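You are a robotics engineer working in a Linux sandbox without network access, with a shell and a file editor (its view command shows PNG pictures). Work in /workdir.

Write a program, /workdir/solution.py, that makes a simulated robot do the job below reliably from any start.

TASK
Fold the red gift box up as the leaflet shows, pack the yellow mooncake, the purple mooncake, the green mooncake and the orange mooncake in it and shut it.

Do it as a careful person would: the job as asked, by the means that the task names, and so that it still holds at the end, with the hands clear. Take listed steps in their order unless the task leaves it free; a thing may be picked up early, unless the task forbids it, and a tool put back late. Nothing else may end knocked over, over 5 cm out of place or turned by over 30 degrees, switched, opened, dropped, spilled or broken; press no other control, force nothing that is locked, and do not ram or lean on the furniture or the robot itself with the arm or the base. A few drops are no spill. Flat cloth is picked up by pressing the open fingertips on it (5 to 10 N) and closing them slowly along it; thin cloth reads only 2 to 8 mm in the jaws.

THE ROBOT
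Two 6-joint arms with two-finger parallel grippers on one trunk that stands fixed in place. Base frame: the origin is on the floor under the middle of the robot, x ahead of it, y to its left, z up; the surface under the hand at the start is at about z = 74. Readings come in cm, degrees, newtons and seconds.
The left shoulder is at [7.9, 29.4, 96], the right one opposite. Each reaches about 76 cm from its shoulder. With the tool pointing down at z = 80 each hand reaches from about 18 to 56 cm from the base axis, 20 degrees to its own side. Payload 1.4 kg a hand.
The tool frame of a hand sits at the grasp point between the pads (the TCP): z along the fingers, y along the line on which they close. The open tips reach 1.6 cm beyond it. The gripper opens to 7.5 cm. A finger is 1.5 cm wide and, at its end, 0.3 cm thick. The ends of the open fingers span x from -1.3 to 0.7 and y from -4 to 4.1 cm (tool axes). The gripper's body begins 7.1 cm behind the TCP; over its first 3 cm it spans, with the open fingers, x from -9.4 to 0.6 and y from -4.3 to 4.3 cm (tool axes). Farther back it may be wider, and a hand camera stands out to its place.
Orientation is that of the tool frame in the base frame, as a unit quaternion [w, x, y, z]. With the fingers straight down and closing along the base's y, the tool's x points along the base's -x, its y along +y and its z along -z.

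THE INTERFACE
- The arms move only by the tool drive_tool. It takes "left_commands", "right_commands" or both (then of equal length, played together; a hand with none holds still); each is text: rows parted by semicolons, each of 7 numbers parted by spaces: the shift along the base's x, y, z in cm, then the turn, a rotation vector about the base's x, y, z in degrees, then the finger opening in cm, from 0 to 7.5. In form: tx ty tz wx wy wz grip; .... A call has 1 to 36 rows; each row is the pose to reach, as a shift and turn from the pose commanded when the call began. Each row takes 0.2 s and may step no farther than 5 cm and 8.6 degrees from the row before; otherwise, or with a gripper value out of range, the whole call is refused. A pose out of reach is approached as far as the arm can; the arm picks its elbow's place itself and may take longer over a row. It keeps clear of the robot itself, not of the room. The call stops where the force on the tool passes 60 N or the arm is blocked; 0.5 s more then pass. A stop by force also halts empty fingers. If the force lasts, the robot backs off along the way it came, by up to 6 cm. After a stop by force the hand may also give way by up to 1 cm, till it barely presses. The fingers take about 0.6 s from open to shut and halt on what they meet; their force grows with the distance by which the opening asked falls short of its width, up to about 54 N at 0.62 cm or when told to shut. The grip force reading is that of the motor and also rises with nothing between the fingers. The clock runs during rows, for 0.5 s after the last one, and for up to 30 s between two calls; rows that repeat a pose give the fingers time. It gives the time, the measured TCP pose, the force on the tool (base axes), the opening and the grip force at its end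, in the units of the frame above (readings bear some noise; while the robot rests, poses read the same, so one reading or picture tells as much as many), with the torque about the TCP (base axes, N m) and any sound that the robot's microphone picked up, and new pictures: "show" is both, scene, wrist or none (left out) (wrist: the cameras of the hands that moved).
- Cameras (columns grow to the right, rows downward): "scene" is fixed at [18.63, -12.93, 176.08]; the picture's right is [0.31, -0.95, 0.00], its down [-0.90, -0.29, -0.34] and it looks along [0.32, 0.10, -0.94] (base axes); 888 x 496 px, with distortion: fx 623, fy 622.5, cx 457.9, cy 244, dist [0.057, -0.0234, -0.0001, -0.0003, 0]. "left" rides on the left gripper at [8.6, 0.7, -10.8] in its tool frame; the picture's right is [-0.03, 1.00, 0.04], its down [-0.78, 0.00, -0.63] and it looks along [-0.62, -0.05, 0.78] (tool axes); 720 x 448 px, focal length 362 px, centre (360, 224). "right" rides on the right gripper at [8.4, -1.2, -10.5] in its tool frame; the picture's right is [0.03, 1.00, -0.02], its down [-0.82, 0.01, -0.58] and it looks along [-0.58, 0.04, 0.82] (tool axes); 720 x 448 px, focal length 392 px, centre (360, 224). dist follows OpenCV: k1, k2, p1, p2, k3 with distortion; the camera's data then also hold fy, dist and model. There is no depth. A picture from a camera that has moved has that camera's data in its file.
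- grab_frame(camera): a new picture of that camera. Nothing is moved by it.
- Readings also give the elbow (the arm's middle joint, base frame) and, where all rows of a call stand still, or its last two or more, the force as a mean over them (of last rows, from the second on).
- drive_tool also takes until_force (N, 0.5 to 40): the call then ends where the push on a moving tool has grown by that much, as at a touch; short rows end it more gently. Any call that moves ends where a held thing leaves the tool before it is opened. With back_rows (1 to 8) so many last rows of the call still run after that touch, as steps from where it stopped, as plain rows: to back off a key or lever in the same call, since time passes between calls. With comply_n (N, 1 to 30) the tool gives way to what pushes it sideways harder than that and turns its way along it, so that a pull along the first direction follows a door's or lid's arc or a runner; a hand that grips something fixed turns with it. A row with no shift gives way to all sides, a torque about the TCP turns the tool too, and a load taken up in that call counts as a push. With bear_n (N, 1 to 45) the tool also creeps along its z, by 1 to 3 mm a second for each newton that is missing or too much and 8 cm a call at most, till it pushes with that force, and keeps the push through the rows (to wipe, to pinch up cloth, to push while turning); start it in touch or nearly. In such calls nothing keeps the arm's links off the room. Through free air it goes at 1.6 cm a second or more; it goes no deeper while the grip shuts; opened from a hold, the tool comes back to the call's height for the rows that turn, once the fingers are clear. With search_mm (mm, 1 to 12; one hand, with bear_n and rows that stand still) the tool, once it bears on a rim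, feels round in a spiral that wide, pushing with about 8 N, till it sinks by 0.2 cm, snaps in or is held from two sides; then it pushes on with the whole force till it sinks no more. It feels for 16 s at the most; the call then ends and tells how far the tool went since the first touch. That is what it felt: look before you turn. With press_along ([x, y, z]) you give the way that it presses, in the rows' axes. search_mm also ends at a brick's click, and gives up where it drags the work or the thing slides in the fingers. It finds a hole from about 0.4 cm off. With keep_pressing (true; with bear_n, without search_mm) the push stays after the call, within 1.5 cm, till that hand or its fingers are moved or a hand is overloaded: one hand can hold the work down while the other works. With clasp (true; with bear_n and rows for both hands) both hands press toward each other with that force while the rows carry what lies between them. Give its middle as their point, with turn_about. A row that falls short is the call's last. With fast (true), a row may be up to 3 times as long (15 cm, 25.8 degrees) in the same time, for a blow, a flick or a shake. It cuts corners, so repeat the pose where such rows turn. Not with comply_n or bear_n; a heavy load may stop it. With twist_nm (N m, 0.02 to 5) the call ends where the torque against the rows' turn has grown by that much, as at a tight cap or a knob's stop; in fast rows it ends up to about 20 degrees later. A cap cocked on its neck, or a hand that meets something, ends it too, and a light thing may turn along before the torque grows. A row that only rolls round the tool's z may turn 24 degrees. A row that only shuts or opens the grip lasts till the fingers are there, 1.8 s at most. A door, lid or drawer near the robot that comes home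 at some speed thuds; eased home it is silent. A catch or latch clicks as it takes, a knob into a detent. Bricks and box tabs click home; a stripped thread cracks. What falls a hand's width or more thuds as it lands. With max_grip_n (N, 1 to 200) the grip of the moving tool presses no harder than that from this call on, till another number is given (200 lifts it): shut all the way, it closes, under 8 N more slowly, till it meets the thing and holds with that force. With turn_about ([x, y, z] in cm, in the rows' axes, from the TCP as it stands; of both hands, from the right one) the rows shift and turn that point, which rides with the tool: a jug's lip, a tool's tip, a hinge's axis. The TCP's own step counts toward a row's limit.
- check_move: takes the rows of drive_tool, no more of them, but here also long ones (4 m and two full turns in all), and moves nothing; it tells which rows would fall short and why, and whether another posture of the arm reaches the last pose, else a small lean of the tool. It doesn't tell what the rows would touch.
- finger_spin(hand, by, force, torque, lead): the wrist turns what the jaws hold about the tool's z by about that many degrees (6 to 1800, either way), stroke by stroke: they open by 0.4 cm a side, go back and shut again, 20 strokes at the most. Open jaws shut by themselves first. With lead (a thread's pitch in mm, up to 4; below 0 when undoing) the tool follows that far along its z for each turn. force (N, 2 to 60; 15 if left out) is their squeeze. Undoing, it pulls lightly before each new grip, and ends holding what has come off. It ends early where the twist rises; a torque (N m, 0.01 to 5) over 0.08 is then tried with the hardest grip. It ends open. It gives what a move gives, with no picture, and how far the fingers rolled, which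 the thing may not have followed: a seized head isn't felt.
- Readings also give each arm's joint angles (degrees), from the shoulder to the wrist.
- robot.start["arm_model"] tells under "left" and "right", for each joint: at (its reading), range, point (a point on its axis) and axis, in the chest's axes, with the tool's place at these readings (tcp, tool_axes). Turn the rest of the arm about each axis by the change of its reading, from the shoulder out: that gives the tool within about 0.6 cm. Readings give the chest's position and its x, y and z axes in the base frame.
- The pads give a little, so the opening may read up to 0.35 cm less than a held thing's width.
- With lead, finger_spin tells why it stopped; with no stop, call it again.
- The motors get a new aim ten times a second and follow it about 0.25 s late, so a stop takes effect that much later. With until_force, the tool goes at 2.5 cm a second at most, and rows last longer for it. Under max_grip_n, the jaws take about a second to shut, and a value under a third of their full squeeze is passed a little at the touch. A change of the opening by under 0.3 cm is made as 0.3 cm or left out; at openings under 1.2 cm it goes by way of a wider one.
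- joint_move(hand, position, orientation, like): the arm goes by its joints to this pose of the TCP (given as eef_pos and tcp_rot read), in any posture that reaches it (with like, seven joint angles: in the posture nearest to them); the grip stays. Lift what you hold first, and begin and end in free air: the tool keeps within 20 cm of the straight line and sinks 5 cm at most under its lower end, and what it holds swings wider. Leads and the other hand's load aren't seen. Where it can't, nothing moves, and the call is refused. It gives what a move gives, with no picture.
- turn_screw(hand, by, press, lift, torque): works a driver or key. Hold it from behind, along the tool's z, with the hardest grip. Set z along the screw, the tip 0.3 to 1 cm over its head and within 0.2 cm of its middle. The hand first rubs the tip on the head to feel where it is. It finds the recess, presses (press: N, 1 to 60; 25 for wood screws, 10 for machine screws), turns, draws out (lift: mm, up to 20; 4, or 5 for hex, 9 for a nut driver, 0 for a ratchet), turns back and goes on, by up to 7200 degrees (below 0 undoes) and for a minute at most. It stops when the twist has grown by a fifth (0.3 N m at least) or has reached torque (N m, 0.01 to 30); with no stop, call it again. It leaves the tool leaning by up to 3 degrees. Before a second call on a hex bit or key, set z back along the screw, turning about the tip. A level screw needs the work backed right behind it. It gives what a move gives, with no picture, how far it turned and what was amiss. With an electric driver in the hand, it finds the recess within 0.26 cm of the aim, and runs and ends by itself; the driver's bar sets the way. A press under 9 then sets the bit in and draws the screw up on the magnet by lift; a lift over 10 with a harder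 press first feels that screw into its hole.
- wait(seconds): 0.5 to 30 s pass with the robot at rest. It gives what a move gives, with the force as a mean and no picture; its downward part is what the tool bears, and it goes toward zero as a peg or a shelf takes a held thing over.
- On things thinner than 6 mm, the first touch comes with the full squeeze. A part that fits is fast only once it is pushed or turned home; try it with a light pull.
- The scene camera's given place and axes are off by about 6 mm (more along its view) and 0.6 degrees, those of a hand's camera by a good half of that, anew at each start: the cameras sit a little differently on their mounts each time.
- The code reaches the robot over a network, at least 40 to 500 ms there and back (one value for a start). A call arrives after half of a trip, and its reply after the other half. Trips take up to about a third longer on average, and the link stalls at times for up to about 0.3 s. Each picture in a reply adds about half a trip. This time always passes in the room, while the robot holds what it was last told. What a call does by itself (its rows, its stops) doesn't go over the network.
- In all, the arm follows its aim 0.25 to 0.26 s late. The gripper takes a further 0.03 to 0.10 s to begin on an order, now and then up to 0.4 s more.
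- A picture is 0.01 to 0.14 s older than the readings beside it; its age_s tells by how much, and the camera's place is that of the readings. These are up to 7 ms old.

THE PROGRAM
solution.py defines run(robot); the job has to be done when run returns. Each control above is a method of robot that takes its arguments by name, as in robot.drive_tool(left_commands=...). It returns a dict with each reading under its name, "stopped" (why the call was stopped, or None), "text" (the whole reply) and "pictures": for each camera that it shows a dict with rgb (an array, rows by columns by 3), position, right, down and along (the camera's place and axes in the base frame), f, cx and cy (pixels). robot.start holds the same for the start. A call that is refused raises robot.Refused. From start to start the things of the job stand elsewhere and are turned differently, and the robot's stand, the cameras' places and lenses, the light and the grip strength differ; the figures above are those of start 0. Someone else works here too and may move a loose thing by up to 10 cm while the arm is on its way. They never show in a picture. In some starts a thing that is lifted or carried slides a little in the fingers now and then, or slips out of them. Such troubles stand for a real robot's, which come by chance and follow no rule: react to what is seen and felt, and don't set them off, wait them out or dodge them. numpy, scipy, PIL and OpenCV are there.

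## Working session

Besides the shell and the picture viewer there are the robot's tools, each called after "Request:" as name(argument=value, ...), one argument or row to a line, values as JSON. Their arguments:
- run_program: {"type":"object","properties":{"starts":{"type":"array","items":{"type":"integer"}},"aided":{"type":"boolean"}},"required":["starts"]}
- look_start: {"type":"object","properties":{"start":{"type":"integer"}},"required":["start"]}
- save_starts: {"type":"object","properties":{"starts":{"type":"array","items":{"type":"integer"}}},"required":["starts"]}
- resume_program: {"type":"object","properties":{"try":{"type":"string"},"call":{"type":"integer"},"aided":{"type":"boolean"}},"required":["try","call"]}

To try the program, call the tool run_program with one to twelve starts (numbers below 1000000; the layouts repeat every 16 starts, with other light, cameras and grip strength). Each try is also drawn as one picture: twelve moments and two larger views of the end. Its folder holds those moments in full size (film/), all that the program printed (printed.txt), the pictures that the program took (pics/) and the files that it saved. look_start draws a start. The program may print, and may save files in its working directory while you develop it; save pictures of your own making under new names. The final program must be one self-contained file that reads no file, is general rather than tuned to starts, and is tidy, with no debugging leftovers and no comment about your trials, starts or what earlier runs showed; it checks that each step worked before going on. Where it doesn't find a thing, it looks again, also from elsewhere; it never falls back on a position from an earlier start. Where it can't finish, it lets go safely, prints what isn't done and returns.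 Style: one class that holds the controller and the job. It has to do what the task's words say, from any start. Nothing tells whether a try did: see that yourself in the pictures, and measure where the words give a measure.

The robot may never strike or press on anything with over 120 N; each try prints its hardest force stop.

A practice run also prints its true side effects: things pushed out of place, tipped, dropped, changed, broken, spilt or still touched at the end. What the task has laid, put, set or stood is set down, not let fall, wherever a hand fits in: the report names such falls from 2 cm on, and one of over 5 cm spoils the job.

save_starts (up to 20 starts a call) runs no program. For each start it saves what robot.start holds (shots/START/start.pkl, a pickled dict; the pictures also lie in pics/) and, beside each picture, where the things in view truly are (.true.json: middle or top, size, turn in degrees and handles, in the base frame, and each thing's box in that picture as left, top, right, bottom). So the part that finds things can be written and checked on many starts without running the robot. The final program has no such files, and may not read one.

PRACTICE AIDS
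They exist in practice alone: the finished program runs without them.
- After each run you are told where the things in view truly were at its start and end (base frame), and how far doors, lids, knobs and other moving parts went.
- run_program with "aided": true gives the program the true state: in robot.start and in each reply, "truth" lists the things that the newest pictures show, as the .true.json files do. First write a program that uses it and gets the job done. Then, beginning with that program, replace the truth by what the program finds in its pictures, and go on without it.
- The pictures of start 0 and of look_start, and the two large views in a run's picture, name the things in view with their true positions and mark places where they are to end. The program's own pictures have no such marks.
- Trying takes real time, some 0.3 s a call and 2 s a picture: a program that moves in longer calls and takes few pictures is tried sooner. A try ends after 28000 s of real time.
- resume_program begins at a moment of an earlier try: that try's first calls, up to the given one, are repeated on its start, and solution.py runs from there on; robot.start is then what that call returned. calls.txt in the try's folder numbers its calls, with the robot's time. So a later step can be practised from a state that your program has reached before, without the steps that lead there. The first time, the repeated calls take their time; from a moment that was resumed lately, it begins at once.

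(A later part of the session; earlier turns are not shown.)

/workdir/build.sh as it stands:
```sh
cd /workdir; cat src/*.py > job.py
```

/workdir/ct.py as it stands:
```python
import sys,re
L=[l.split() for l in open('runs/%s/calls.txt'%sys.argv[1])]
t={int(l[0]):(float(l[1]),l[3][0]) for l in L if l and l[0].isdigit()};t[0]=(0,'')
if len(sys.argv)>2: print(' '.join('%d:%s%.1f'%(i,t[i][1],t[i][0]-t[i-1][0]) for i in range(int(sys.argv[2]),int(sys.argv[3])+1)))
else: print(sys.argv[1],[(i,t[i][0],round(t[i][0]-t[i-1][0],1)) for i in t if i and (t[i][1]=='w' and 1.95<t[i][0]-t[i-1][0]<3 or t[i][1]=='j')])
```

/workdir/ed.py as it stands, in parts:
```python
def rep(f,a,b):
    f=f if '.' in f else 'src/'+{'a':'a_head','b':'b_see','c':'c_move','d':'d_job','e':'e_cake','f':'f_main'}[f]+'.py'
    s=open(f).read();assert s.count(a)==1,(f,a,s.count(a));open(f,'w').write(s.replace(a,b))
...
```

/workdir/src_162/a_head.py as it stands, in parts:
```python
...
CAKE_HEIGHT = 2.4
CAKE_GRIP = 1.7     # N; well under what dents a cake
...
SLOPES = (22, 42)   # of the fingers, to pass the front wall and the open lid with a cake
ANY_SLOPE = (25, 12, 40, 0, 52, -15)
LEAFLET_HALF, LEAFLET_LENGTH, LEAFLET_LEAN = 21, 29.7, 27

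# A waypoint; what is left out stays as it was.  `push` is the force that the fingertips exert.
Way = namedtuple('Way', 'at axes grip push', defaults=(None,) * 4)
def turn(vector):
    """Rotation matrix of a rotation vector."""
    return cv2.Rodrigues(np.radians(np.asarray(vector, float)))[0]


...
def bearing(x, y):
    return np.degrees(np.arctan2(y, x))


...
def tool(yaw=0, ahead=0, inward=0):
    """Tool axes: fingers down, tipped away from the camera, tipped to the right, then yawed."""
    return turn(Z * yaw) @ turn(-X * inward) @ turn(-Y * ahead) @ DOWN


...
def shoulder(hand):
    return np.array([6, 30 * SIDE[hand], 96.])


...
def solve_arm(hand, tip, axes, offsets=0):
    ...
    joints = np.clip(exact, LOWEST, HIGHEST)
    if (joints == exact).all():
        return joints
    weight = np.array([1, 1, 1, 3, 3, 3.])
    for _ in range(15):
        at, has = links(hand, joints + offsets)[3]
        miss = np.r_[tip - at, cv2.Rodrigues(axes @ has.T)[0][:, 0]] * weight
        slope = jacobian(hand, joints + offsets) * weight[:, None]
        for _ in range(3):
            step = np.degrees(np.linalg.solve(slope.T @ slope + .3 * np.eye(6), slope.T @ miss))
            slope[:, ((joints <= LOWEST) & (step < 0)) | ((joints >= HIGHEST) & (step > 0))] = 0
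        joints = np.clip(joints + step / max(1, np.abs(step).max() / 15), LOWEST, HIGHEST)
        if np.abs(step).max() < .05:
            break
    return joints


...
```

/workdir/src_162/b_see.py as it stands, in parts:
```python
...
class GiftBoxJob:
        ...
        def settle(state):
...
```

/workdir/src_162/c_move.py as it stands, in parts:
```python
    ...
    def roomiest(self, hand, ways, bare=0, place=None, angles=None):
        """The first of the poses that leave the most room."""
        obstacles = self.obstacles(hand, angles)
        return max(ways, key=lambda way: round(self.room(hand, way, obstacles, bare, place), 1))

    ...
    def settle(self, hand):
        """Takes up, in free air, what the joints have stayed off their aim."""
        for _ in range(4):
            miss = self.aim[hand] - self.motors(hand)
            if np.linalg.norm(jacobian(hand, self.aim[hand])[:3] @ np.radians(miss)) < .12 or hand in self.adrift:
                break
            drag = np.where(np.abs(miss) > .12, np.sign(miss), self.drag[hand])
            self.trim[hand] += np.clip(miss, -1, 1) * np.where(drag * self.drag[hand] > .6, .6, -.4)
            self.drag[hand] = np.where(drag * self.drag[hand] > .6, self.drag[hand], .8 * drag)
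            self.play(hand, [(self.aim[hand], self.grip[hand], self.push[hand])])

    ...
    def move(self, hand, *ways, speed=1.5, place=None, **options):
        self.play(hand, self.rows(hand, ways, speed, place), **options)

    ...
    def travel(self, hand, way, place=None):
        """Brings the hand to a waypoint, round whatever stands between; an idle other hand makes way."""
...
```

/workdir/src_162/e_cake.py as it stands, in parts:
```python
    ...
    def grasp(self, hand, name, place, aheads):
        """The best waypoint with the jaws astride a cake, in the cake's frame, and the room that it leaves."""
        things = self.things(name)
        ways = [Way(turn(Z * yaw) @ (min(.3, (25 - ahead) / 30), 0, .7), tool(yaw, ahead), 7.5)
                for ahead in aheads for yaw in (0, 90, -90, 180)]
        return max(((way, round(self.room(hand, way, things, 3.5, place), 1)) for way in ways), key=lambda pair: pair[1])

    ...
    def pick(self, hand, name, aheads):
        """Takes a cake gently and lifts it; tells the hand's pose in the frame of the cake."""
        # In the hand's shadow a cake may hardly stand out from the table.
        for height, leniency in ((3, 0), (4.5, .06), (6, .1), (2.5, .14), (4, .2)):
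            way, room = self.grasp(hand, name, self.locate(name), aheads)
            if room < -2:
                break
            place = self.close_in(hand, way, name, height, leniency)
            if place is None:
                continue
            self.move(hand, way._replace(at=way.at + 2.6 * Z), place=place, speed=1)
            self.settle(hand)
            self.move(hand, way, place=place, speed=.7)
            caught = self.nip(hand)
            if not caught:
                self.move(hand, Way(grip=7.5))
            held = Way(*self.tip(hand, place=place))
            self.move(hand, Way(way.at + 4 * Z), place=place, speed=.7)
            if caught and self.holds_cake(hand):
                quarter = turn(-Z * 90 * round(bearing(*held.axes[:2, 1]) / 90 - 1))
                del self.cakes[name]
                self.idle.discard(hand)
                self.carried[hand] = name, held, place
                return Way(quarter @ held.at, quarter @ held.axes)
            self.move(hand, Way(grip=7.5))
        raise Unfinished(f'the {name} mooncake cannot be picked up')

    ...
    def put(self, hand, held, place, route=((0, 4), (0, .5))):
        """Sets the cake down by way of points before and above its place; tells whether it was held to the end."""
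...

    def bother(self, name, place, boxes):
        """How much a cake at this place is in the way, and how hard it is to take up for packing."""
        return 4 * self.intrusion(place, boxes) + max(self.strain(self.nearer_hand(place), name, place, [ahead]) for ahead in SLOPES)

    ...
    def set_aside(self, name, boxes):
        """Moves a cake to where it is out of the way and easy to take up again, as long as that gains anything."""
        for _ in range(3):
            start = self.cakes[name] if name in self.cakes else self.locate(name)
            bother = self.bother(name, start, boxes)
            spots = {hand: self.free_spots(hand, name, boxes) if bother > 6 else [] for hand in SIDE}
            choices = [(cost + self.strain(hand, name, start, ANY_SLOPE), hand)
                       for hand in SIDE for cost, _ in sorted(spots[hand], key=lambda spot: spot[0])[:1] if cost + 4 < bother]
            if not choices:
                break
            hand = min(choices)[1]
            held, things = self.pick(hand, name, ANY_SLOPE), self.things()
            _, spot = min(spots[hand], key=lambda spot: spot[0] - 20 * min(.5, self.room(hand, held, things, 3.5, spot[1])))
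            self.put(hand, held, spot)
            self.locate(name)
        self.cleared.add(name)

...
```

```bash
cd /workdir && sed -n 1,330p src/d_job.py
```

```text
    # ------------------------------------------------------------------------ handling

    def park(self, hand):
        self.travel(hand, Way((33, 34, 97), tool(0, 15), 7.5), WORLD)
        self.idle.add(hand)

    @staticmethod
    def gazing(axes, target, distance=30):
        """The waypoint from which the hand's camera has the target in clear view beside the open fingers."""
        return Way(target - axes @ (distance * np.array([-.42, 0, .9]) + EYE), axes, 7.5)

    def first_look(self):
        """Finds the blank and the leaflet, if need be with further views from elsewhere."""
        views = [self.view(camera, picture) for camera, picture in self.robot.start['pictures'].items()]
        state, doubt = self.state, self.doubt
        for spot in (None, (42, 0, TABLE), (36, 20, TABLE)):
            if spot:
                for hand in SIDE:
                    self.travel(hand, self.gazing(tool(-55, 25), spot, 42), WORLD)
                    views.append(self.view(hand))
                    self.park(hand)
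                views.append(self.view('scene'))
            self.state, self.doubt = state.copy(), doubt.copy()
            self.find_blank(views)
            share = self.observe(views=views[-3:])
            self.find_leaflet(views)
            if share > .6:
                return
        raise Unfinished('the blank is not to be found')

    def survey(self):
        """Finds the blank and learns, by looking at it from several sides, where the hands truly are."""
        self.first_look()
        self.park('right')
        seen = []
        for hand in SIDE:
            views = []
            for yaw, ahead, inward, distance in ((-10, 20, 25, 30), (-65, 25, 0, 30), (-30, 25, -15, 34), (15, 10, 25, 34)):
                self.travel(hand, self.roomiest(hand, [
                    self.gazing(tool(yaw - SIDE[hand] * self.state[3] - round_by, ahead, inward), (x, 3, 0), distance)
                    for x in (5, 10) for round_by in (0, 25, -25, 50)]))
                views.append(self.view(hand))
                self.observe(views=views[-1:])
            self.find_fingertips(views)
            self.travel(hand, Way((38, 30, 99), tool(-25, 30), 7.5), WORLD)
            seen.append(self.view(hand))
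            self.park(hand)
        seen.append(self.view('scene'))
        if self.observe(views=seen[-1:]) < .5:
            raise Unfinished('the blank is not to be seen')
        self.find_leaflet(seen)
        self.table_front = self.on_table(self.obstacles('left')[0].data)[:, 0].min() + 2

    def hold_down(self, hand, at, axes, grip, force):
        """Pins the card to the table."""
        spot = np.array([*at, CARD])
        self.travel(hand, Way(spot + 4 * Z, axes, grip))
        self.move(hand, Way(spot + Z), Way(spot), Way(), Way(push=-force * Z), speed=1)
        self.holding.add(hand)

    def hold_floor(self, hand, wall=90):
        """Pins the box by its floor, clear of the lid up to this angle of the back wall."""
        ways = [Way(np.array([x, 3, CARD]), tool(yaw, ahead, inward), 0, -24 * Z) for x in (-1, -3) for ahead in (25, 35)
                for yaw, inward in ((-45, 0), (-15, 0), (-50, -15), (-75, -15), (-75, -28), (-100, -28), (-100, 0))]
        way = self.roomiest(hand, ways, 4.5, angles={'back wall': wall})
        self.hold_down(hand, way.at[:2], way.axes, way.grip, 24)

    def slide_box(self, hand, goal):
        """Slides the box, which the hand has pinched, over the table to a place."""
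        start, push = self.state[:4].copy(), self.frame(hand)[1].T @ self.push[hand]
        self.move(hand, Way(push=0 * Z))
        held = Way(*self.tip(hand))
        span = goal[:3] + turn(Z * goal[3]) @ held.at - start[:3] - turn(Z * start[3]) @ held.at
        places = np.linspace(start, goal, 3 + int(np.linalg.norm(span) / .8 + abs(goal[3] - start[3]) / 3))
        self.play(hand, [(self.solve(hand, held._replace(at=held.at + .1 * Z), place), self.grip[hand], 0 * Z) for place in places])
        self.state[:4] = goal + np.r_[(self.frame(hand, goal)[1] @ (self.tip(hand, place=goal)[0] - held.at))[:2], 0, 0]
        self.move(hand, held._replace(push=push))
        self.expect(slide=2)

    def astride_flap(self, hand, flap, angle, grip=0, away=0):
        """The waypoint with the jaws astride a wing or the tuck of the raised lid."""
        x, y = (RIDGE + 2.2, 6.2) if flap == 'tuck flap' else (FLOOR_X + WALL + 4.5, LID_Y + 2.8)
        spin, shift = self.posed(hand, flap, {flap: angle})
        axes = spin @ turn(Y * 90) @ tool(-90, np.interp(self.angle('back wall'), (55, 80), (88, 72)))
        return Way(spin @ (x, y + away, CARD / 2) + shift, axes, grip)

    def take_flap(self, hand, flap):
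        self.travel(hand, self.astride_flap(hand, flap, self.angle(flap), 4, 6))
        self.move(hand, self.astride_flap(hand, flap, self.angle(flap), 4), speed=1)
        self.settle(hand)
        self.pinch(hand)

    def leave_flap(self, hand):
        at, axes = self.tip(hand, self.aim[hand])
        self.move(hand, Way(grip=3), Way(), Way(at - 6 * axes[:, 2]))

    def slide_blank(self, hand, goal):
        wing = hand + ' lid wing'
        self.park(OTHER[hand])
        self.take_flap(hand, wing)
        self.slide_box(hand, goal)
        self.leave_flap(hand)
        self.inspect(hand, 'back wall')

    def slide_tray(self, hand, goal):
        self.park(OTHER[hand])
        if self.locked:
            self.hold_wall(hand)
        else:
            self.hold_front(hand, 0)
        self.slide_box(hand, goal)
        self.inspect(hand, 'front wall')

    def let_go(self, hand, opening=2.6):
        """Eases the push, opens the jaws and draws the hand up and back."""
        at, axes = self.tip(hand)
        self.holding.discard(hand)
        self.move(hand, Way(push=0 * Z), Way(grip=max(self.width(hand), opening)), Way(), Way(at - 3 * axes[:, 2] + 5 * Z))
        self.idle.add(hand)

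    def lever(self, hand, panel, spot, length, axes):
        """Bends a flat flap up: one finger pins the card at a spot of the crease, the other's pad lifts the edge."""
        span, edge, notches = 7.5, np.array([spot[0], spot[1] + length, 0]), round((7.5 - length) / .31)
        lead = 1.25 * (notches - 5)      # spare opening allows for a greater error in the hand's tilt

        def tilted(angle, about, reach, **more):
            return Way(about + turn(X * angle) @ Y * reach, turn(X * angle) @ axes, **more)

        def levered(angle):
            return tilted(angle, edge - span * Y + CARD * Z, span / 2, push=-26 * Z)

        self.park(OTHER[hand])
        beside = tilted(-4.5 - lead, edge + .9 * Y, -span / 2, grip=span)
        self.travel(hand, beside._replace(at=beside.at + 4 * Z))
        self.move(hand, Way(beside.at + Z), speed=1)
        self.settle(hand)
        self.contact[hand] = outer = Y @ axes * SIDE[hand] * span / 2
        self.move(hand, Way(beside.at - .15 * Z), Way(), Way(push=-3 * Z), Way(beside.at + (0, -1.6, -.15), push=(0, -2.5, -3)), speed=.4)
        edge[1] = self.tip(hand)[0][1] + span / 2
        self.move(hand, tilted(-4 - lead, edge, -span / 2, push=(0, -2, -8)), Way(push=(0, -1.5, -26)))
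        steps = list(np.linspace(-2.2 - lead, -.2, notches))    # the jaws close bit by bit as the load passes to the inner finger
        for angle in np.arange(-3.5 - lead, 6, .5):
            self.contact[hand] = outer * np.interp(angle, (-4, -.5), (1, -1))
            self.move(hand, tilted(angle, edge, -span / 2), Way())
            while steps and max(turn_of(self.tip(hand)[1] @ axes.T)[0], angle - 5) > steps[0]:
                self.play(hand, [(self.aim[hand], self.grip[hand] - .31, self.push[hand])] * 2, max_grip_n=10)
                span, steps = self.width(hand), steps[1:]
            if not steps:
                break
        self.move(hand, *map(levered, np.r_[angle:angle + 4:.5, angle + 5:48:9j]))
        self.dwell(3)
        self.move(hand, *map(levered, np.linspace(48, 24, 5)))
        self.move(hand, Way(grip=span, push=-2 * Z), Way(grip=7.5, push=0 * Z))
        self.move(hand, Way(self.tip(hand)[0] + (0, 2, 5)), speed=1)
        self.expect({panel: 18}, slide=2)
        self.inspect(hand, panel)

    def inspect(self, hand, *panels, otherwise=None):
        """Looks at these panels, from further sides too while their creases stay in doubt."""
        spin, shift = self.posed(hand, panels[0], {})
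        target = spin[:, :2] @ (PANELS[panels[0]].outline.mean(0) * (1, SIDE[hand])) + shift
        distance, aheads = 32, (15, 0, 30, 45, 60)
        if target[2] > 6:
            target, distance, aheads = np.array([3, 1, min(target[2], 11)]), 37, (40, 25, 55)
        for yaw, inward in ((-60, 0), (-20, 20), (-95, 0)):
            self.travel(hand, self.roomiest(hand, [self.gazing(tool(yaw, ahead, inward), target, distance) for ahead in aheads]))
            self.idle.add(hand)
            if self.observe(hand, 'scene', otherwise=otherwise) < SURE:
                self.refind()
            elif all(self.doubt[CREASE[name], CREASE[name]] < 16 for name in panels):
                break

    def refind(self):
        """Searches for a box that is not as expected, and sets it down again if it has rocked back."""
        hands = [hand for hand in SIDE if hand in self.idle]
        for hand in hands:
            self.travel(hand, self.gazing(tool(-55, 25), (42, 0, TABLE), 42), WORLD)
            self.idle.add(hand)
        if not self.holding and not self.locked:
            self.expect({'back wall': min(self.angle('back wall'), set_after(90))})
        views, state, doubt, results = [self.view(camera) for camera in (*hands, 'scene')], self.state, self.doubt, []
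        for rock in (0, self.angle('back wall')):
            self.state, self.doubt = self.search(views, np.r_[state[:ROCK], rock]), doubt.copy()
            self.expect({name: self.angle(name) for name in CREASE if abs(self.angle(name)) > 8 and name not in self.locked}, 2)
            results.append((self.observe(views=views), self.state, self.doubt))
        share, self.state, self.doubt = max(results, key=lambda result: result[0])
        if share < SURE:
            self.state, self.doubt = state, doubt
            raise Unfinished('the box is not to be made out')
        if self.state[ROCK] > 10:
            arc = [Way(FLOOR_X * X + turn(Y * rock) @ (-7, 3, CARD), tool(-70, 25, 15), 0)
                   for rock in np.linspace(self.state[ROCK] + 20, 0, 9)]
            self.travel('left', arc[0])
            self.move('left', *arc, speed=.6)
            self.state[ROCK] = 0
            self.let_go('left')
            self.expect(slide=2)

    def squeeze(self, hand, force):
        self.play(hand, [(self.aim[hand], 0, self.push[hand])] * 5, max_grip_n=force)

    def pinch(self, hand, force=50, thickness=CARD):
        self.squeeze(hand, force)
        if not thickness / 3 < self.width(hand) < thickness + .6:
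            raise Unfinished(f'the {hand} hand has missed the card')

    def dwell(self, seconds=5):
        """Gives a bent crease the time to set."""
        self.take(self.robot.wait(seconds=seconds))

    def posed(self, hand, panel, angles):
        """The turn and the shift of a panel at these crease angles, in the terms of the hand's waypoints."""
        mirror = np.array([1, SIDE[hand], 1])
        spin, shift = (part[NAMES.index(panel)] for part in panel_frames(np.r_[WORLD, self.bent(angles)[4:]]))
        return mirror[:, None] * spin * mirror, shift * mirror

    def hooked(self, hand, panel, edge, angles, hook, depth, gap=0):
        """The waypoint at which the pad of the hindmost finger bears a panel's edge, and later its tip the face.

        `hook` gives the axes, the opening, and the push toward the panel's crease and on its face."""
        spin, shift = self.posed(hand, panel, angles)
        out = np.cross(Z, PANELS[panel].axis) * (1, SIDE[hand], 1)
        spoke, face = spin @ out, spin[:, 2]
        on_pad = spoke @ out > -hook.axes[:, 2] @ out
        forward = -np.sign(hook.axes[:, 1] @ out) * hook.axes[:, 1]
        pad = np.cross(forward, np.cross(out, Z)) if on_pad else spoke
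        at = spin @ (*edge, 0) + shift - depth * pad - (gap + .1) * face + forward * hook.grip / 2
        return hook._replace(at=at, push=np.array([-spoke, face]).T @ hook.push * (gap <= 0))

    def against(self, hand, panel, spot, angle, axes, gap=0):
        """The waypoint at which the shut fingers hold a panel at an angle, near a spot of its outside."""
        index, (_, pivot, hinge, outline) = NAMES.index(panel), PANELS[panel]
        mirror = np.array([1, SIDE[hand], 1])
        spin, shift = (part[index] for part in panel_frames(np.r_[WORLD, self.bent({panel: angle})[4:]]))
        spin, spot = mirror[:, None] * spin, np.array([*spot, 0]) * mirror
        edges = FINGER_EDGES @ axes.T @ spin
        level = edges[FINGER_EDGES[:, 2] == 0]
        weights = np.exp(5 * level[:, 2])
        tip = spot - weights @ level / weights.sum()
        edges += tip
        over = (BOUNDS[index, :, :2] @ edges[:, :2].T < BOUNDS[index, :, 2:]).all(0)
        tip[2] -= edges[over, 2].max(initial=0) + gap
        strain = max(0, angle - max(self.angle(panel), set_after(angle))) * (gap <= 0)
        force = SPRING * np.ptp(outline @ hinge[:2]) * strain / np.cross(hinge, spot - pivot)[2]
        return Way(spin @ tip + shift * mirror, axes, 0, force * spin[:, 2])

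    @staticmethod
    def spread(way, grip):
        """The waypoint with the jaws open and the inner finger where the shut ones were."""
        return way._replace(at=way.at + way.axes[:, 1] * grip / 2, grip=grip)

    @staticmethod
    def on_wing(lid, wing, out, grip, wall=None):
        """The waypoint with the jaws astride a wing, for these slopes of the lid, the wing and the back wall."""
        wall = lid if wall is None else wall
        rise, face = turn(-Y * lid)[:, ::2].T
        spoke, across = cos(wing) * Y + sin(wing) * face, sin(wing) * Y - cos(wing) * face
        along = -cos(12) * spoke + sin(12) * rise
        at = ((FLOOR_X, LID_Y, CARD / 2) + turn(-Y * wall) @ X * WALL + 6.5 * rise + out * spoke
              - across * (grip - CARD) / 2)
        return Way(at, np.array([np.cross(across, along), across, along]).T, grip, face * wall / 30)

    def on_side_flap(self, slope, out, grip):
        way = self.on_wing(0, slope, out, grip)
        return Way(way.at + (-19, FLOOR_Y + WALL + WALL_TOP - LID_Y, 0), way.axes @ turn(-Y * 18), grip)

    def bend_side_flap(self, hand):
        flap = hand + ' inner wall'
        self.bend(flap, 10, lambda: self.lever(hand, flap, (.3, FLOOR_Y + WALL + WALL_TOP), FLAP - WALL - WALL_TOP, tool(0, 25)))

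    def hold_side_flap(self, hand):
        self.bend_side_flap(hand)
        under, lift = self.on_side_flap(37, 0, 4.5), min(1.1, self.angle(hand + ' inner wall') / 21)
        self.travel(hand, under._replace(at=under.at + (0, 8, 3)))
        self.move(hand, Way(under.at + (0, 7.5, lift)), speed=.7)
        self.settle(hand)
        self.move(hand, Way(under.at + (0, 3.8, lift)), Way(self.on_side_flap(37, 0, 1.5).at + (0, 3.6, lift + .2), grip=1.5),
                  self.on_side_flap(37, 3.6, CARD), speed=.5)
        self.pinch(hand)

    def drag_blank(self, hand, goal):
        """Draws the flat blank to a place by the end of a side flap."""
        self.hold_side_flap(hand)
        self.slide_box(hand, self.state[:4] - 2.5 * np.r_[turn(Z * self.leaflet[3]) @ X, 0])
        self.slide_box(hand, goal)
        self.leave_flap(hand)
        self.inspect(hand, 'back wall')

    def lift_back_wall(self, hand):
        """Lifts the lid, and the back wall with it, by one of its wings."""
        helper, wing = OTHER[hand], hand + ' lid wing'
        self.bend(wing, 12, lambda: self.lever(hand, wing, (20, LID_Y), WING, tool(0, 33)))
        under, lift = self.on_wing(0, 37, 0, 4.5), np.clip(self.angle(wing) / 33, .4, .8)
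        self.travel(hand, under._replace(at=under.at + (0, 7.5, 3)))
        self.hold_floor(helper)
        self.move(hand, Way(under.at + (0, 7, lift)), Way(under.at + (0, 4.5, lift)),
                  self.on_wing(0, 37, 3.5, 4.5), self.on_wing(0, 40, 1.8, 3), self.on_wing(0, 42, 1.8, CARD), speed=.7)
        self.pinch(hand, 25)
        for part in np.linspace(0, 1, 13)[1:].reshape(3, 4):
            self.move(hand, *(self.on_wing(78 * t, 42, 1.8, 0, 95 * t) for t in part), speed=1)
        self.dwell()
        self.move(hand, Way(grip=3, push=0 * Z), self.on_wing(50, 35, 2.5, 3)._replace(push=0 * Z), Way(self.on_wing(50, 30, 8, 3).at))
        self.expect({wing: 25, 'back wall': 40})
        self.inspect(hand, 'back wall', wing)
        self.let_go(helper)

    def push_back_wall(self, hand, angle=112):
        """Reaches in behind the half-raised back wall and folds it beyond upright."""
        helper, start = OTHER[hand], self.angle('back wall')

        def behind(angle, gap=0):
            way = self.against(hand, 'back wall', (11.6, 7), angle, tool(0, 0, 60), gap=gap)
            return self.spread(way, 3 * (angle < 85 and not gap))

        entry = np.array([14, 8, 2.1]) if start < 45 else behind(start, 1.5).at
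        self.hold_floor(helper, angle)
        self.travel(hand, Way(entry + (0, 10, 3), behind(0).axes, 3))
        self.move(hand, Way(entry + 8 * Y), Way(entry))
        self.move(hand, *map(behind, np.linspace(max(50, start), angle, 12)), speed=.7)
        self.dwell(8)
        self.move(hand, *(behind(a, .3) for a in np.linspace(angle, set_after(angle) - 10, 8)))
        self.move(hand, Way(self.tip(hand)[0] + (1, 11, 2)))
        self.expect({'back wall': set_after(angle)})
        self.inspect(hand, 'back wall')

    def astride_front(self, hand, angle, grip=0, hold=(2, 4.3, 32)):
        """The waypoint with the jaws astride the front wall; `hold` gives their height on it, their Y and their lean outward."""
        height, y, lean = hold
        spin, shift = self.posed(hand, 'front wall', {'front wall': angle})
        return Way(spin @ (-FLOOR_X - height, y, CARD / 2) + shift, tool(-90, lean, angle - 90), grip)
```

View /workdir/runs/162_start314/film.png

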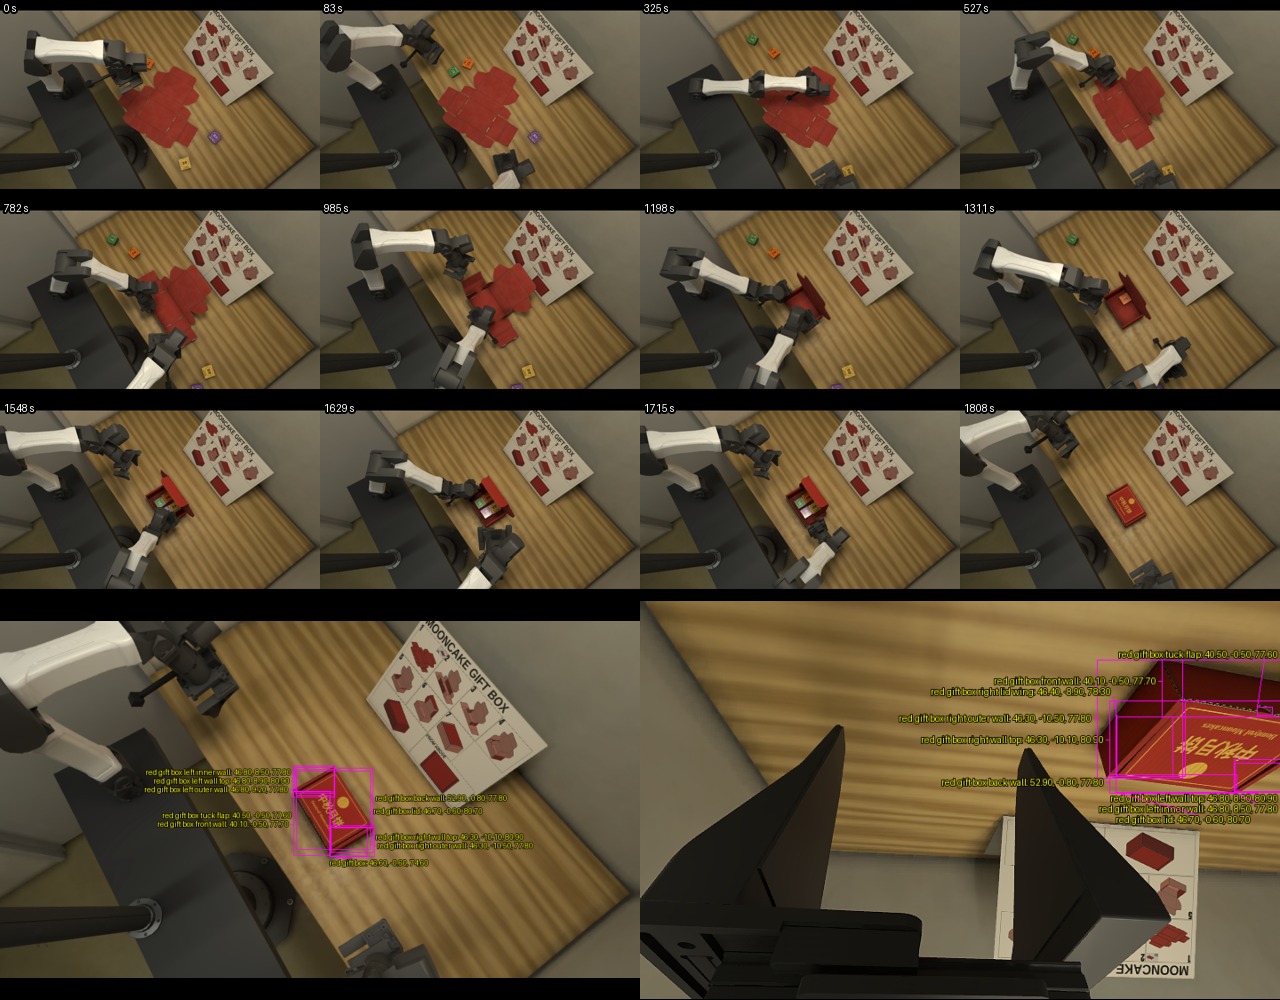

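```bash
cd /workdir && python3 ct.py 162_start314 | cut -c1-600; cat go.sh; cat st.sh; wc -l dev.py
```

```text
162_start314 [(207, 361.1, 1.1), (210, 370.6, 1.1), (543, 1073.5, 2.3), (545, 1077.3, 2.3), (547, 1081.0, 2.3), (588, 1172.6, 2.4)]
# usage: go.sh "step;step" [try call]
cd /workdir; sh build.sh; python3 -c "import job" || exit 1
R=None; [ -n "$2" ] && R="('$2',$3)"
cat > solution.py <<EOT
import sys; sys.path.insert(0,'/workdir')
from dev import *
def run(robot): Dev(robot).go("""$1""".split(';'),$R)
EOT
S1="s.survey();s.make_room()";S2="s.fold_end_walls()";S3="s.fold_ears()";S4="s.fold_side_walls()";S5="s.pack_cakes()";S6="s.fold_lid_flaps()";S7="s.close_box()"
108 dev.py
```

```bash
cd /workdir && cat > e1.py <<'E'
from ed import *
rep('e','''    def bother(self, name, place, boxes):''','''    def draw_out(self, hand, name):
        """Draws a cake that the jaws cannot get at, with the shut fingertips on its top, to where they can."""
        def room(shift):
            goal = place + np.r_[self.frame(hand, frame)[1] @ shift, 0]
            return min(1, self.grasp(hand, name, goal, ANY_SLOPE)[1], self.things(name)[0].query(goal[:3])[0] - 4)

        place = self.cakes.pop(name)
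        frame = np.r_[place[:3], bearing(*(place[:3] - shoulder(hand))[:2])]
        shift = max((turn(Z * angle) @ X * -length for length in (4, 6, 8) for angle in (0, 30, -30, 60, -60, 90, -90)), key=room)
        way = self.roomiest(hand, [Way(np.array([x, 0, CAKE_HEIGHT]), tool(0, ahead) @ turn(Z * roll), 0) for x in (0, -1)
                                   for ahead, roll in ((15, 0), (35, 0), (50, 0), (58, 50), (58, -50), (66, 75), (66, -75))], 3.5, frame)
        self.travel(hand, way._replace(at=way.at + 3 * Z), frame)
        self.settle(hand)
        self.move(hand, way, Way(), Way(push=-CAKE_GRIP * Z), Way(way.at + shift), Way(push=0 * Z), place=frame, speed=.4)
        self.move(hand, Way(way.at + shift + 4 * Z), place=frame)
        self.cakes[name] = place + np.r_[self.frame(hand, frame)[1] @ shift, 0]

    def bother(self, name, place, boxes):''')
rep('e','''            held, things = self.pick(hand, name, ANY_SLOPE), self.things()
            _, spot = min(spots[hand], key=lambda spot: spot[0] - 20 * min(.5, self.room(hand, held, things, 3.5, spot[1])))
            self.put(hand, held, spot)
''','''            if self.grasp(hand, name, start, ANY_SLOPE)[1] < NO_ROOM:
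                self.draw_out(hand, name)
            else:
                held, things = self.pick(hand, name, ANY_SLOPE), self.things()
                _, spot = min(spots[hand], key=lambda spot: spot[0] - 20 * min(.5, self.room(hand, held, things, 3.5, spot[1])))
                self.put(hand, held, spot)
''')
rep('e','''        for _ in range(3):
            start = self.cakes''','''        for _ in range(4):
            start = self.cakes''')
rep('e','if room < -2:','if room < NO_ROOM:')
rep('a','''LEAFLET_HALF, LEAFLET_LENGTH''','''NO_ROOM = -2        # for a grasp, by the measure of `room`
LEAFLET_HALF, LEAFLET_LENGTH''') if 0 else None
s=open('src/a_head.py').read().replace("ANY_SLOPE = (25, 12, 40, 0, 52, -15)\n","ANY_SLOPE = (25, 12, 40, 0, 52, -15)\nNO_ROOM = -2        # a grasp that leaves less room than this is not tried\n");open('src/a_head.py','w').write(s)
E
PYTHONPATH=. python3 e1.py; . ./st.sh; sh go.sh "$S1;$S2;s.clear_hands()"; cat dev.py | cut -c1-220; cat lq.sh
```

```text
from job import *
import pickle,time,os,sys,traceback,shutil
np.set_printoptions(suppress=True,linewidth=220,precision=1)
def fm(v): return ','.join('%.1f'%x for x in v)
def ab(n): return ''.join(x[0] for x in n.split()) if n!='lid' else 'lid'
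class Spy:
    def __init__(s,robot,job): s.robot=robot;s.job=job;s.start=robot.start;s.Refused=robot.Refused
    def __getattr__(s,n):
        f=getattr(s.robot,n)
        def g(**k):
            s.job.n+=1;r=f(**k);s.job.note(r);return r
        return g
class Dev(GiftBoxJob):
    def __init__(s,robot):
        s.n=0;s.T={};s.fresh={};s.f=open('log.txt','w');s.nobs=0
        super().__init__(Spy(robot,s));s.note(robot.start);shutil.copy('/workdir/job.py','job_used.py')
    def log(s,*a): print(*a,file=s.f,flush=True)
    def note(s,r):
        for e in r.get('truth') or []:
            n=e['name'].replace('red gift box ','');s.T[n]=e;s.fresh[n]=s.n
        ex={k:v for k,v in r.items() if not k.startswith(('left_','right_','chest','stopped in','head')) and 'allow a turn' not in k and k not in('text','t','truth','pictures','arm_model') and v}
        if ex: s.log('   !!',ex)
        elif re.search('click|thud|crack|sound|heard',r.get('text','')): s.log('   !! snd',re.findall('.{0,30}(?:click|thud|crack).{0,30}',r['text']))
    def tru(s,since,changed=False):
        o=[];last=s.__dict__.setdefault('last',{})
        for n,e in s.T.items():
            if s.fresh[n]<since: continue
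            if 'now' in e: v='%s=%.0f'%(ab(n),e['now']);key=np.array([e['now']/2.])
            elif n=='red gift box': v='box(%.1f %.1f %.1f %d t%d)'%(*e['centre'],e['yaw']+90,e['tilt']);key=np.r_[np.array(e['centre'])*4,e['yaw']/1.5,e['tilt']/1.5]
            elif 'cake' in n and 'red gift box' in s.T and np.linalg.norm(np.subtract(e['centre'],s.T['red gift box']['centre']))<8 and n.split()[0] not in [c[0] for c in s.carried.values()]:
                b=s.T['red gift box'];p=np.subtract(e['centre'],b['centre'])@turn(Z*(b['yaw']+90));v='%s[%.1f %.1f %.1f]'%(n[:3],*p);key=np.r_[p*1.5,0,0]
            elif 'cake' in n: v='%s(%.1f %.1f %.1f %d t%d)'%(n[:3],*e['centre'],e['yaw'],e['tilt']);key=np.r_[np.array(e['centre'])*4,e['yaw']/2,e['tilt']/2]
            else: continue
            if n not in last or np.abs(key-last[n]).max()>=1:
                if n in last or 'now' not in e or abs(e['now'])>2: o.append(v)
                last[n]=key
        return ' '.join(o)
    def play(s,hand,rws,**k):
        rows={hand:rws}
        who=[f.name for f in traceback.extract_stack() if f.name not in('play','move','<lambda>')][-1];info=[]
        for h,R in rows.items():
            ob=s.obstacles(h);c=np.min([s.clearance(h,m,g,ob,0 if who=='travel' else 9) for m,g,_ in R[::2]+R[-1:]],0);M=np.array([m for m,_,_ in R])
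            lim=''.join(str(i+1) for i in np.flatnonzero(((M<=LOWEST+.01)|(M>=HIGHEST-.01)).any(0)))
            info.append(' '.join('%s:%.1f'%(n,v) for n,v in zip(('arm','card','table','trunk','leaf'),c) if v<(.5 if n!='card' or who=='travel' else -9))+(' LIM'+lim if lim else ''))
        try: super().play(hand,rws,**k)
        finally:
            for h,i in zip(rows,info):
                open('joints.txt','a').write(' '.join(map(str,[s.n,who,h,*s.aim[h].round(2),*s.motors(h).round(2),*s.drag[h].round(2),*s.push[h].round(1)]))+'\n')
                p=s.tip(h)[0];e=p-s.tip(h,s.aim[h])[0];t=s.tru(s.n);dull=who=='tap' and not t or who in('travel','let_up','hold_down') and not i and not t and np.abs(e).max()<1.3
                s.log('%s%3d %s'%('.' if dull else ' ',s.n,who[:9]),h[0],fm(p),'e',fm(e),'w%.1f'%s.width(h)+(' g%.1f'%s.reading[h+'_gripper_force'] if who=='pick' else ''),'F%.1f'%np.linalg.norm(s.push[h]) if who=='follo
    def view(s,*a):
        v=super().view(*a);t=s.tru(s.n)
        if t: s.log(' %3d view'%s.n,t)
        return v
    def observe(s,*cams,views=(),**kw):
        n0=s.n;views=list(views)+[s.view(c) for c in cams];t=time.process_time()
        pickle.dump(dict(state=s.state.copy(),doubt=s.doubt.copy(),T={k:v for k,v in s.T.items() if s.fresh[k]>=n0},reading={k:v for k,v in s.reading.items() if k!='pictures'},cakes=s.cakes,red_level=s.red_level,
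            views=[(v.camera,dict(v.picture,rgb=cv2.imencode('.jpg',v.picture['rgb'],[1,97,cv2.IMWRITE_JPEG_SAMPLING_FACTOR,cv2.IMWRITE_JPEG_SAMPLING_FACTOR_444])[1])) for v in views]),open('obs%03d.pkl'%s.n,'wb'))
        r=super().observe(views=views,**kw);b=s.T.get('red gift box');sd=np.sqrt(np.diag(s.doubt))
        d=s.state[:4]-(np.r_[b['centre'][:2],b['centre'][2]-.15,b['yaw']+90] if b else 0)
        s.log(' %3d OBS %s %.2f'%(s.n,''.join(v.camera[0] for v in views),r),fm(d),*['%s=%.0f%s%s'%(ab(n),s.angle(n),'?' if sd[i]>4 else '','(%.0f)'%s.T[n]['now'] if s.fresh.get(n,-1)>=n0 and abs(s.T[n]['now']-s.angle(n)
        s.mark()
        return r
    def go(s,steps,resume=None):
        if resume:
            d=pickle.load(open('/workdir/runs/%s/at%03d.pkl'%resume,'rb'));d.pop('T');d.pop('fresh');s.__dict__.update(d)
            s.adrift=set(SIDE)
        for st in steps:
            s.log('==',st,'from call',s.n,'t',s.reading['t'])
            try: exec(st,dict(globals(),s=s))
            except Exception: s.log('EXC',repr(sys.exc_info()[1]),[(f.name,f.lineno) for f in traceback.extract_tb(sys.exc_info()[2])][2:]);break
            s.mark()
        s.last={};s.log('END',s.n,'t%d'%s.reading['t'],s.tru(0))
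    def refind(s):
        s.log('NOTE refind',s.n);super().refind()
    def mark(s):
        pickle.dump({k:v for k,v in s.__dict__.items() if k not in('robot','f','reading')},open('at%03d.pkl'%s.n,'wb'))
    def measure(s,view,place,*a):
        r=super().measure(view,place,*a);T=[(np.linalg.norm(place[:2]-e['centre'][:2]),k,e) for k,e in s.T.items() if 'cake' in k]
        if T: d,k,e=min(T,key=lambda t:t[0]);s.log(' %3d MEAS'%s.n,k[:3],'d%.1f'%d,'%.2f err %s y%.0f sz%.1f h%d'%(r.score,fm(r.place[:2]-e['centre'][:2]),wrap(r.place[3]-e['yaw'],90),r.size-e['size'][0],r.hue) if r else
        return r
    def lies_at(s,*a):
        r=super().lies_at(*a)
        if not r: s.log('NOTE not in box',s.n)
        return r
    def until(s,aim,done,action,*a):
        k=[]
        def act():
            s.log('--',aim,s.n,'AGAIN%d'%len(k) if k else '');s.mark();k.append(1)
            try: return action()
            except Unfinished as e: s.log('NOTE',s.n,str(e)[:90]);raise
        super().until(aim,done,act,*a)
    def wall(s,h,tag):
        o,t,i=[s.T[h+' '+n]['now'] for n in SIDE_WALL]
        s.log('  W',tag,'w%.2f'%s.width(h),o,t,'Y%.3f'%(9.8+6.3*cos(o)+.7*cos(o+t)+6.4*cos(o+t+i)),'z%.3f'%(6.3*sin(o)+.7*sin(o+t)+6.4*sin(o+t+i)-.15*abs(cos(o+t+i))),s.T[h+' back ear']['now'],s.T['red gift box']['tilt']
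    def dwell(s,*a):
        super().dwell(*a);f=sys._getframe(1)
        if f.f_code.co_name=='seat_tabs' and s.T: s.wall(f.f_locals['hand'],fm(s.push[f.f_locals['hand']]))
    def snap(s,h,name,target,half=40):
        v=s.view(h);P=s.frame(h)[0]+s.frame(h)[1]@target;px=project(v.picture,s.camera_pose(s.state,v),P)
        im=cv2.getRectSubPix(v.picture['rgb'],(3*half,2*half),tuple(map(float,px)))
        cv2.imwrite(name+'.png',cv2.resize(im,(600,400),interpolation=cv2.INTER_CUBIC)[...,::-1])
ALL='s.survey();s.make_room();s.fold_end_walls();s.fold_ears();s.fold_side_walls();s.pack_cakes();s.fold_lid_flaps();s.close_box()'
def _tap(s,h,o):
    r=GiftBoxJob.tap(s,h,o);s.__dict__.setdefault('taps',[]).append('%.3f:%.2f/%.1f'%(o,s.width(h),s.reading[h+'_gripper_force']));return r
def _nip(s,h):
    s.taps=[];r=GiftBoxJob.nip(s,h);s.log(' %3d TAPS'%s.n,h[0],'%.2f'%s.cake_size,*s.taps);return r
Dev.tap=_tap;Dev.nip=_nip
sh lg.sh ${1:-$(ls runs | tail -1)} ${2:-0} ${3:-9999} | grep -v "!! {.stops so far.: [0-9]*}" | awk '!/lever|settle/||/=|box/' | cut -c1-${W:-150}
```

Request:
run_program(
  starts=[311,314],
  aided=true,
)

```text
start 311: the program ran to its end; ended at 675 s after 318 calls; force stops 0; side effects: none; picture: runs/163_start311/film.png
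truly, at the start (base frame, cm): red gift box middle [41.7, 15.5, 75.0], turned -70.0 degrees; yellow mooncake middle [61.6, 51.1, 76.0], turned 44.0 degrees; red gift box inside top [42.0, 15.7, 75.2], turned -70.0 degrees; purple mooncake middle [50.2, -21.0, 76.0], turned -5.0 degrees; green mooncake middle [70.4, 4.7, 76.0], turned -14.0 degrees; orange mooncake middle [49.6, 43.8, 76.0], turned 20.0 degrees; red gift box left inner wall middle [34.7, 34.2, 75.0], turned to 0.0 degrees (shut 90.0, open 0.0); red gift box left wall top middle [35.9, 31.0, 75.0], turned to 0.0 degrees (shut 90.0, open 0.0); red gift box left front ear middle [28.5, 23.8, 75.0], turned to -0.0 degrees (shut 90.0, open 0.0); red gift box left outer wall middle [37.1, 27.7, 75.0], turned to 0.0 degrees (shut 90.0, open 0.0); red gift box left back ear middle [46.2, 30.4, 75.0], turned to 0.0 degrees (shut 90.0, open 0.0); red gift box right front ear middle [37.1, 0.7, 75.0], turned to -0.0 degrees (shut 90.0, open 0.0)
truly, at the end (base frame, cm): red gift box middle [41.9, 2.4, 75.0], turned -94.0 degrees; yellow mooncake middle [30.9, 63.4, 76.0], turned 53.0 degrees; red gift box inside top [42.3, 2.4, 75.2], turned -94.0 degrees; purple mooncake middle [54.2, -33.6, 76.0], turned -5.0 degrees; orange mooncake middle [50.5, 52.1, 76.0], turned 27.0 degrees; red gift box left front ear middle [35.8, 15.2, 78.0], turned to -1.3 degrees (shut 90.0, open 0.0); red gift box left inner wall middle [43.2, 22.3, 75.0], turned to -0.0 degrees (shut 90.0, open 0.0); red gift box right inner wall middle [40.6, -17.1, 76.5], turned to 25.8 degrees (shut 90.0, open 0.0); red gift box left wall top middle [43.0, 18.9, 75.0], turned to -0.0 degrees (shut 90.0, open 0.0); red gift box left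 outer wall middle [42.7, 15.4, 75.0], turned to 0.0 degrees (shut 90.0, open 0.0); red gift box right wall top middle [40.8, -14.0, 75.1], turned to 1.2 degrees (shut 90.0, open 0.0); red gift box right front ear middle [34.1, -9.5, 78.0], turned to -1.4 degrees (shut 90.0, open 0.0); red gift box left lid wing middle [55.3, 12.4, 86.0], turned to 27.0 degrees (shut 90.0, open 0.0); red gift box right outer wall middle [41.0, -10.6, 75.0], turned to 0.6 degrees (shut 90.0, open 0.0); red gift box left back ear middle [50.8, 14.2, 77.5], turned to 0.9 degrees (shut 90.0, open 0.0); red gift box right lid wing middle [54.8, -9.5, 85.4], turned to 0.0 degrees (shut 90.0, open 0.0)
truly, parts that move: red gift box left inner wall turns from 90 (shut) to 0 (open) degrees: 0 at the start, 0 to 0 on the way, -0 at the end; red gift box left wall top turns from 90 (shut) to 0 (open) degrees: 0 at the start, 0 to 0 on the way, -0 at the end; red gift box left front ear turns from 90 (shut) to 0 (open) degrees: -0 at the start, -2.4 to 0.4 on the way, -1.3 at the end; red gift box left outer wall turns from 90 (shut) to 0 (open) degrees: 0 at the start, 0 to 1.3 on the way, 0 at the end; red gift box left back ear turns from 90 (shut) to 0 (open) degrees: 0 at the start, 0 to 0.9 on the way, 0.9 at the end; red gift box right front ear turns from 90 (shut) to 0 (open) degrees: -0 at the start, -3.1 to 0.5 on the way, -1.4 at the end; red gift box right inner wall turns from 90 (shut) to 0 (open) degrees: 0 at the start, -0.2 to 50.1 on the way, 25.8 at the end; red gift box right wall top turns from 90 (shut) to 0 (open) degrees: 0 at the start, 0 to 4.1 on the way, 1.2 at the end

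start 314: the program ran to its end; ended at 647 s after 325 calls; force stops 0; side effects: none; picture: runs/163_start314/film.png
truly, at the start (base frame, cm): red gift box middle [39.6, -2.0, 74.6], turned -65.0 degrees; yellow mooncake middle [38.3, -30.8, 75.6], turned -17.0 degrees; red gift box inside top [40.0, -1.8, 74.7], turned -65.0 degrees; purple mooncake middle [59.1, -28.3, 75.6], turned -82.0 degrees; green mooncake middle [42.0, 27.1, 75.6], turned 94.0 degrees; orange mooncake middle [51.6, 26.7, 75.6], turned -147.0 degrees; red gift box left wall top middle [32.6, 13.0, 74.6], turned to 0.0 degrees (shut 90.0, open 0.0); red gift box left inner wall middle [31.2, 16.1, 74.6], turned to 0.0 degrees (shut 90.0, open 0.0); red gift box left outer wall middle [34.1, 9.8, 74.6], turned to 0.0 degrees (shut 90.0, open 0.0); red gift box left front ear middle [25.9, 5.2, 74.6], turned to -0.0 degrees (shut 90.0, open 0.0); red gift box left back ear middle [42.9, 13.2, 74.6], turned to 0.0 degrees (shut 90.0, open 0.0); red gift box front wall middle [31.0, -6.0, 74.6], turned to 0.0 degrees (shut 90.0, open 0.0); red gift box back wall middle [48.3, 2.1, 74.6], turned to -0.0 degrees (shut 90.0, open 0.0); red gift box left lid wing middle [52.2, 16.1, 74.6], turned to 0.0 degrees (shut 90.0, open 0.0); red gift box lid middle [56.8, 6.1, 74.6], turned to -0.0 degrees (shut 90.0, open 0.0); red gift box right front ear middle [36.3, -17.2, 74.6], turned to -0.0 degrees (shut 90.0, open 0.0)
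truly, at the end (base frame, cm): red gift box middle [42.6, -0.7, 74.6], turned -94.0 degrees; yellow mooncake middle [46.3, -40.3, 75.6], turned -103.0 degrees; red gift box inside top [43.0, -0.8, 74.7], turned -94.0 degrees; purple mooncake middle [36.8, -44.4, 75.6], turned -115.0 degrees; green mooncake middle [41.7, 51.3, 75.6], turned 122.0 degrees; orange mooncake middle [47.7, 37.4, 75.6], turned -169.0 degrees; red gift box right inner wall middle [41.1, -20.6, 74.7], turned to -0.0 degrees (shut 90.0, open 0.0); red gift box left inner wall middle [44.0, 18.8, 76.0], turned to 24.6 degrees (shut 90.0, open 0.0); red gift box right front ear middle [34.7, -12.5, 77.6], turned to -1.3 degrees (shut 90.0, open 0.0); red gift box left front ear middle [36.5, 12.1, 77.6], turned to -1.2 degrees (shut 90.0, open 0.0); red gift box right wall top middle [41.3, -17.2, 74.7], turned to 0.0 degrees (shut 90.0, open 0.0); red gift box left wall top middle [43.8, 15.7, 74.6], turned to 1.1 degrees (shut 90.0, open 0.0); red gift box right outer wall middle [41.6, -13.7, 74.6], turned to 0.7 degrees (shut 90.0, open 0.0); red gift box left outer wall middle [43.5, 12.2, 74.6], turned to 0.0 degrees (shut 90.0, open 0.0); red gift box right lid wing middle [55.5, -12.8, 84.9], turned to 0.0 degrees (shut 90.0, open 0.0); red gift box right back ear middle [49.8, -13.7, 77.0], turned to 0.0 degrees (shut 90.0, open 0.0)
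truly, parts that move: red gift box left wall top turns from 90 (shut) to 0 (open) degrees: 0 at the start, -0.3 to 4.3 on the way, 1.1 at the end; red gift box left inner wall turns from 90 (shut) to 0 (open) degrees: 0 at the start, -0.4 to 48 on the way, 24.6 at the end; red gift box left outer wall turns from 90 (shut) to 0 (open) degrees: 0 at the start, -0.1 to 2 on the way, 0 at the end; red gift box left front ear turns from 90 (shut) to 0 (open) degrees: -0 at the start, -3 to -0 on the way, -1.2 at the end; red gift box left back ear turns from 90 (shut) to 0 (open) degrees: 0 at the start, 0 to 1.4 on the way, 1.3 at the end; red gift box front wall turns from 90 (shut) to 0 (open) degrees: 0 at the start, 0 to 136.7 on the way, 80.4 at the end; red gift box back wall turns from 90 (shut) to 0 (open) degrees: -0 at the start, -0 to 113.5 on the way, 54.1 at the end; red gift box left lid wing turns from 90 (shut) to 0 (open) degrees: 0 at the start, 0 to 45.3 on the way, 23.3 at the end
```

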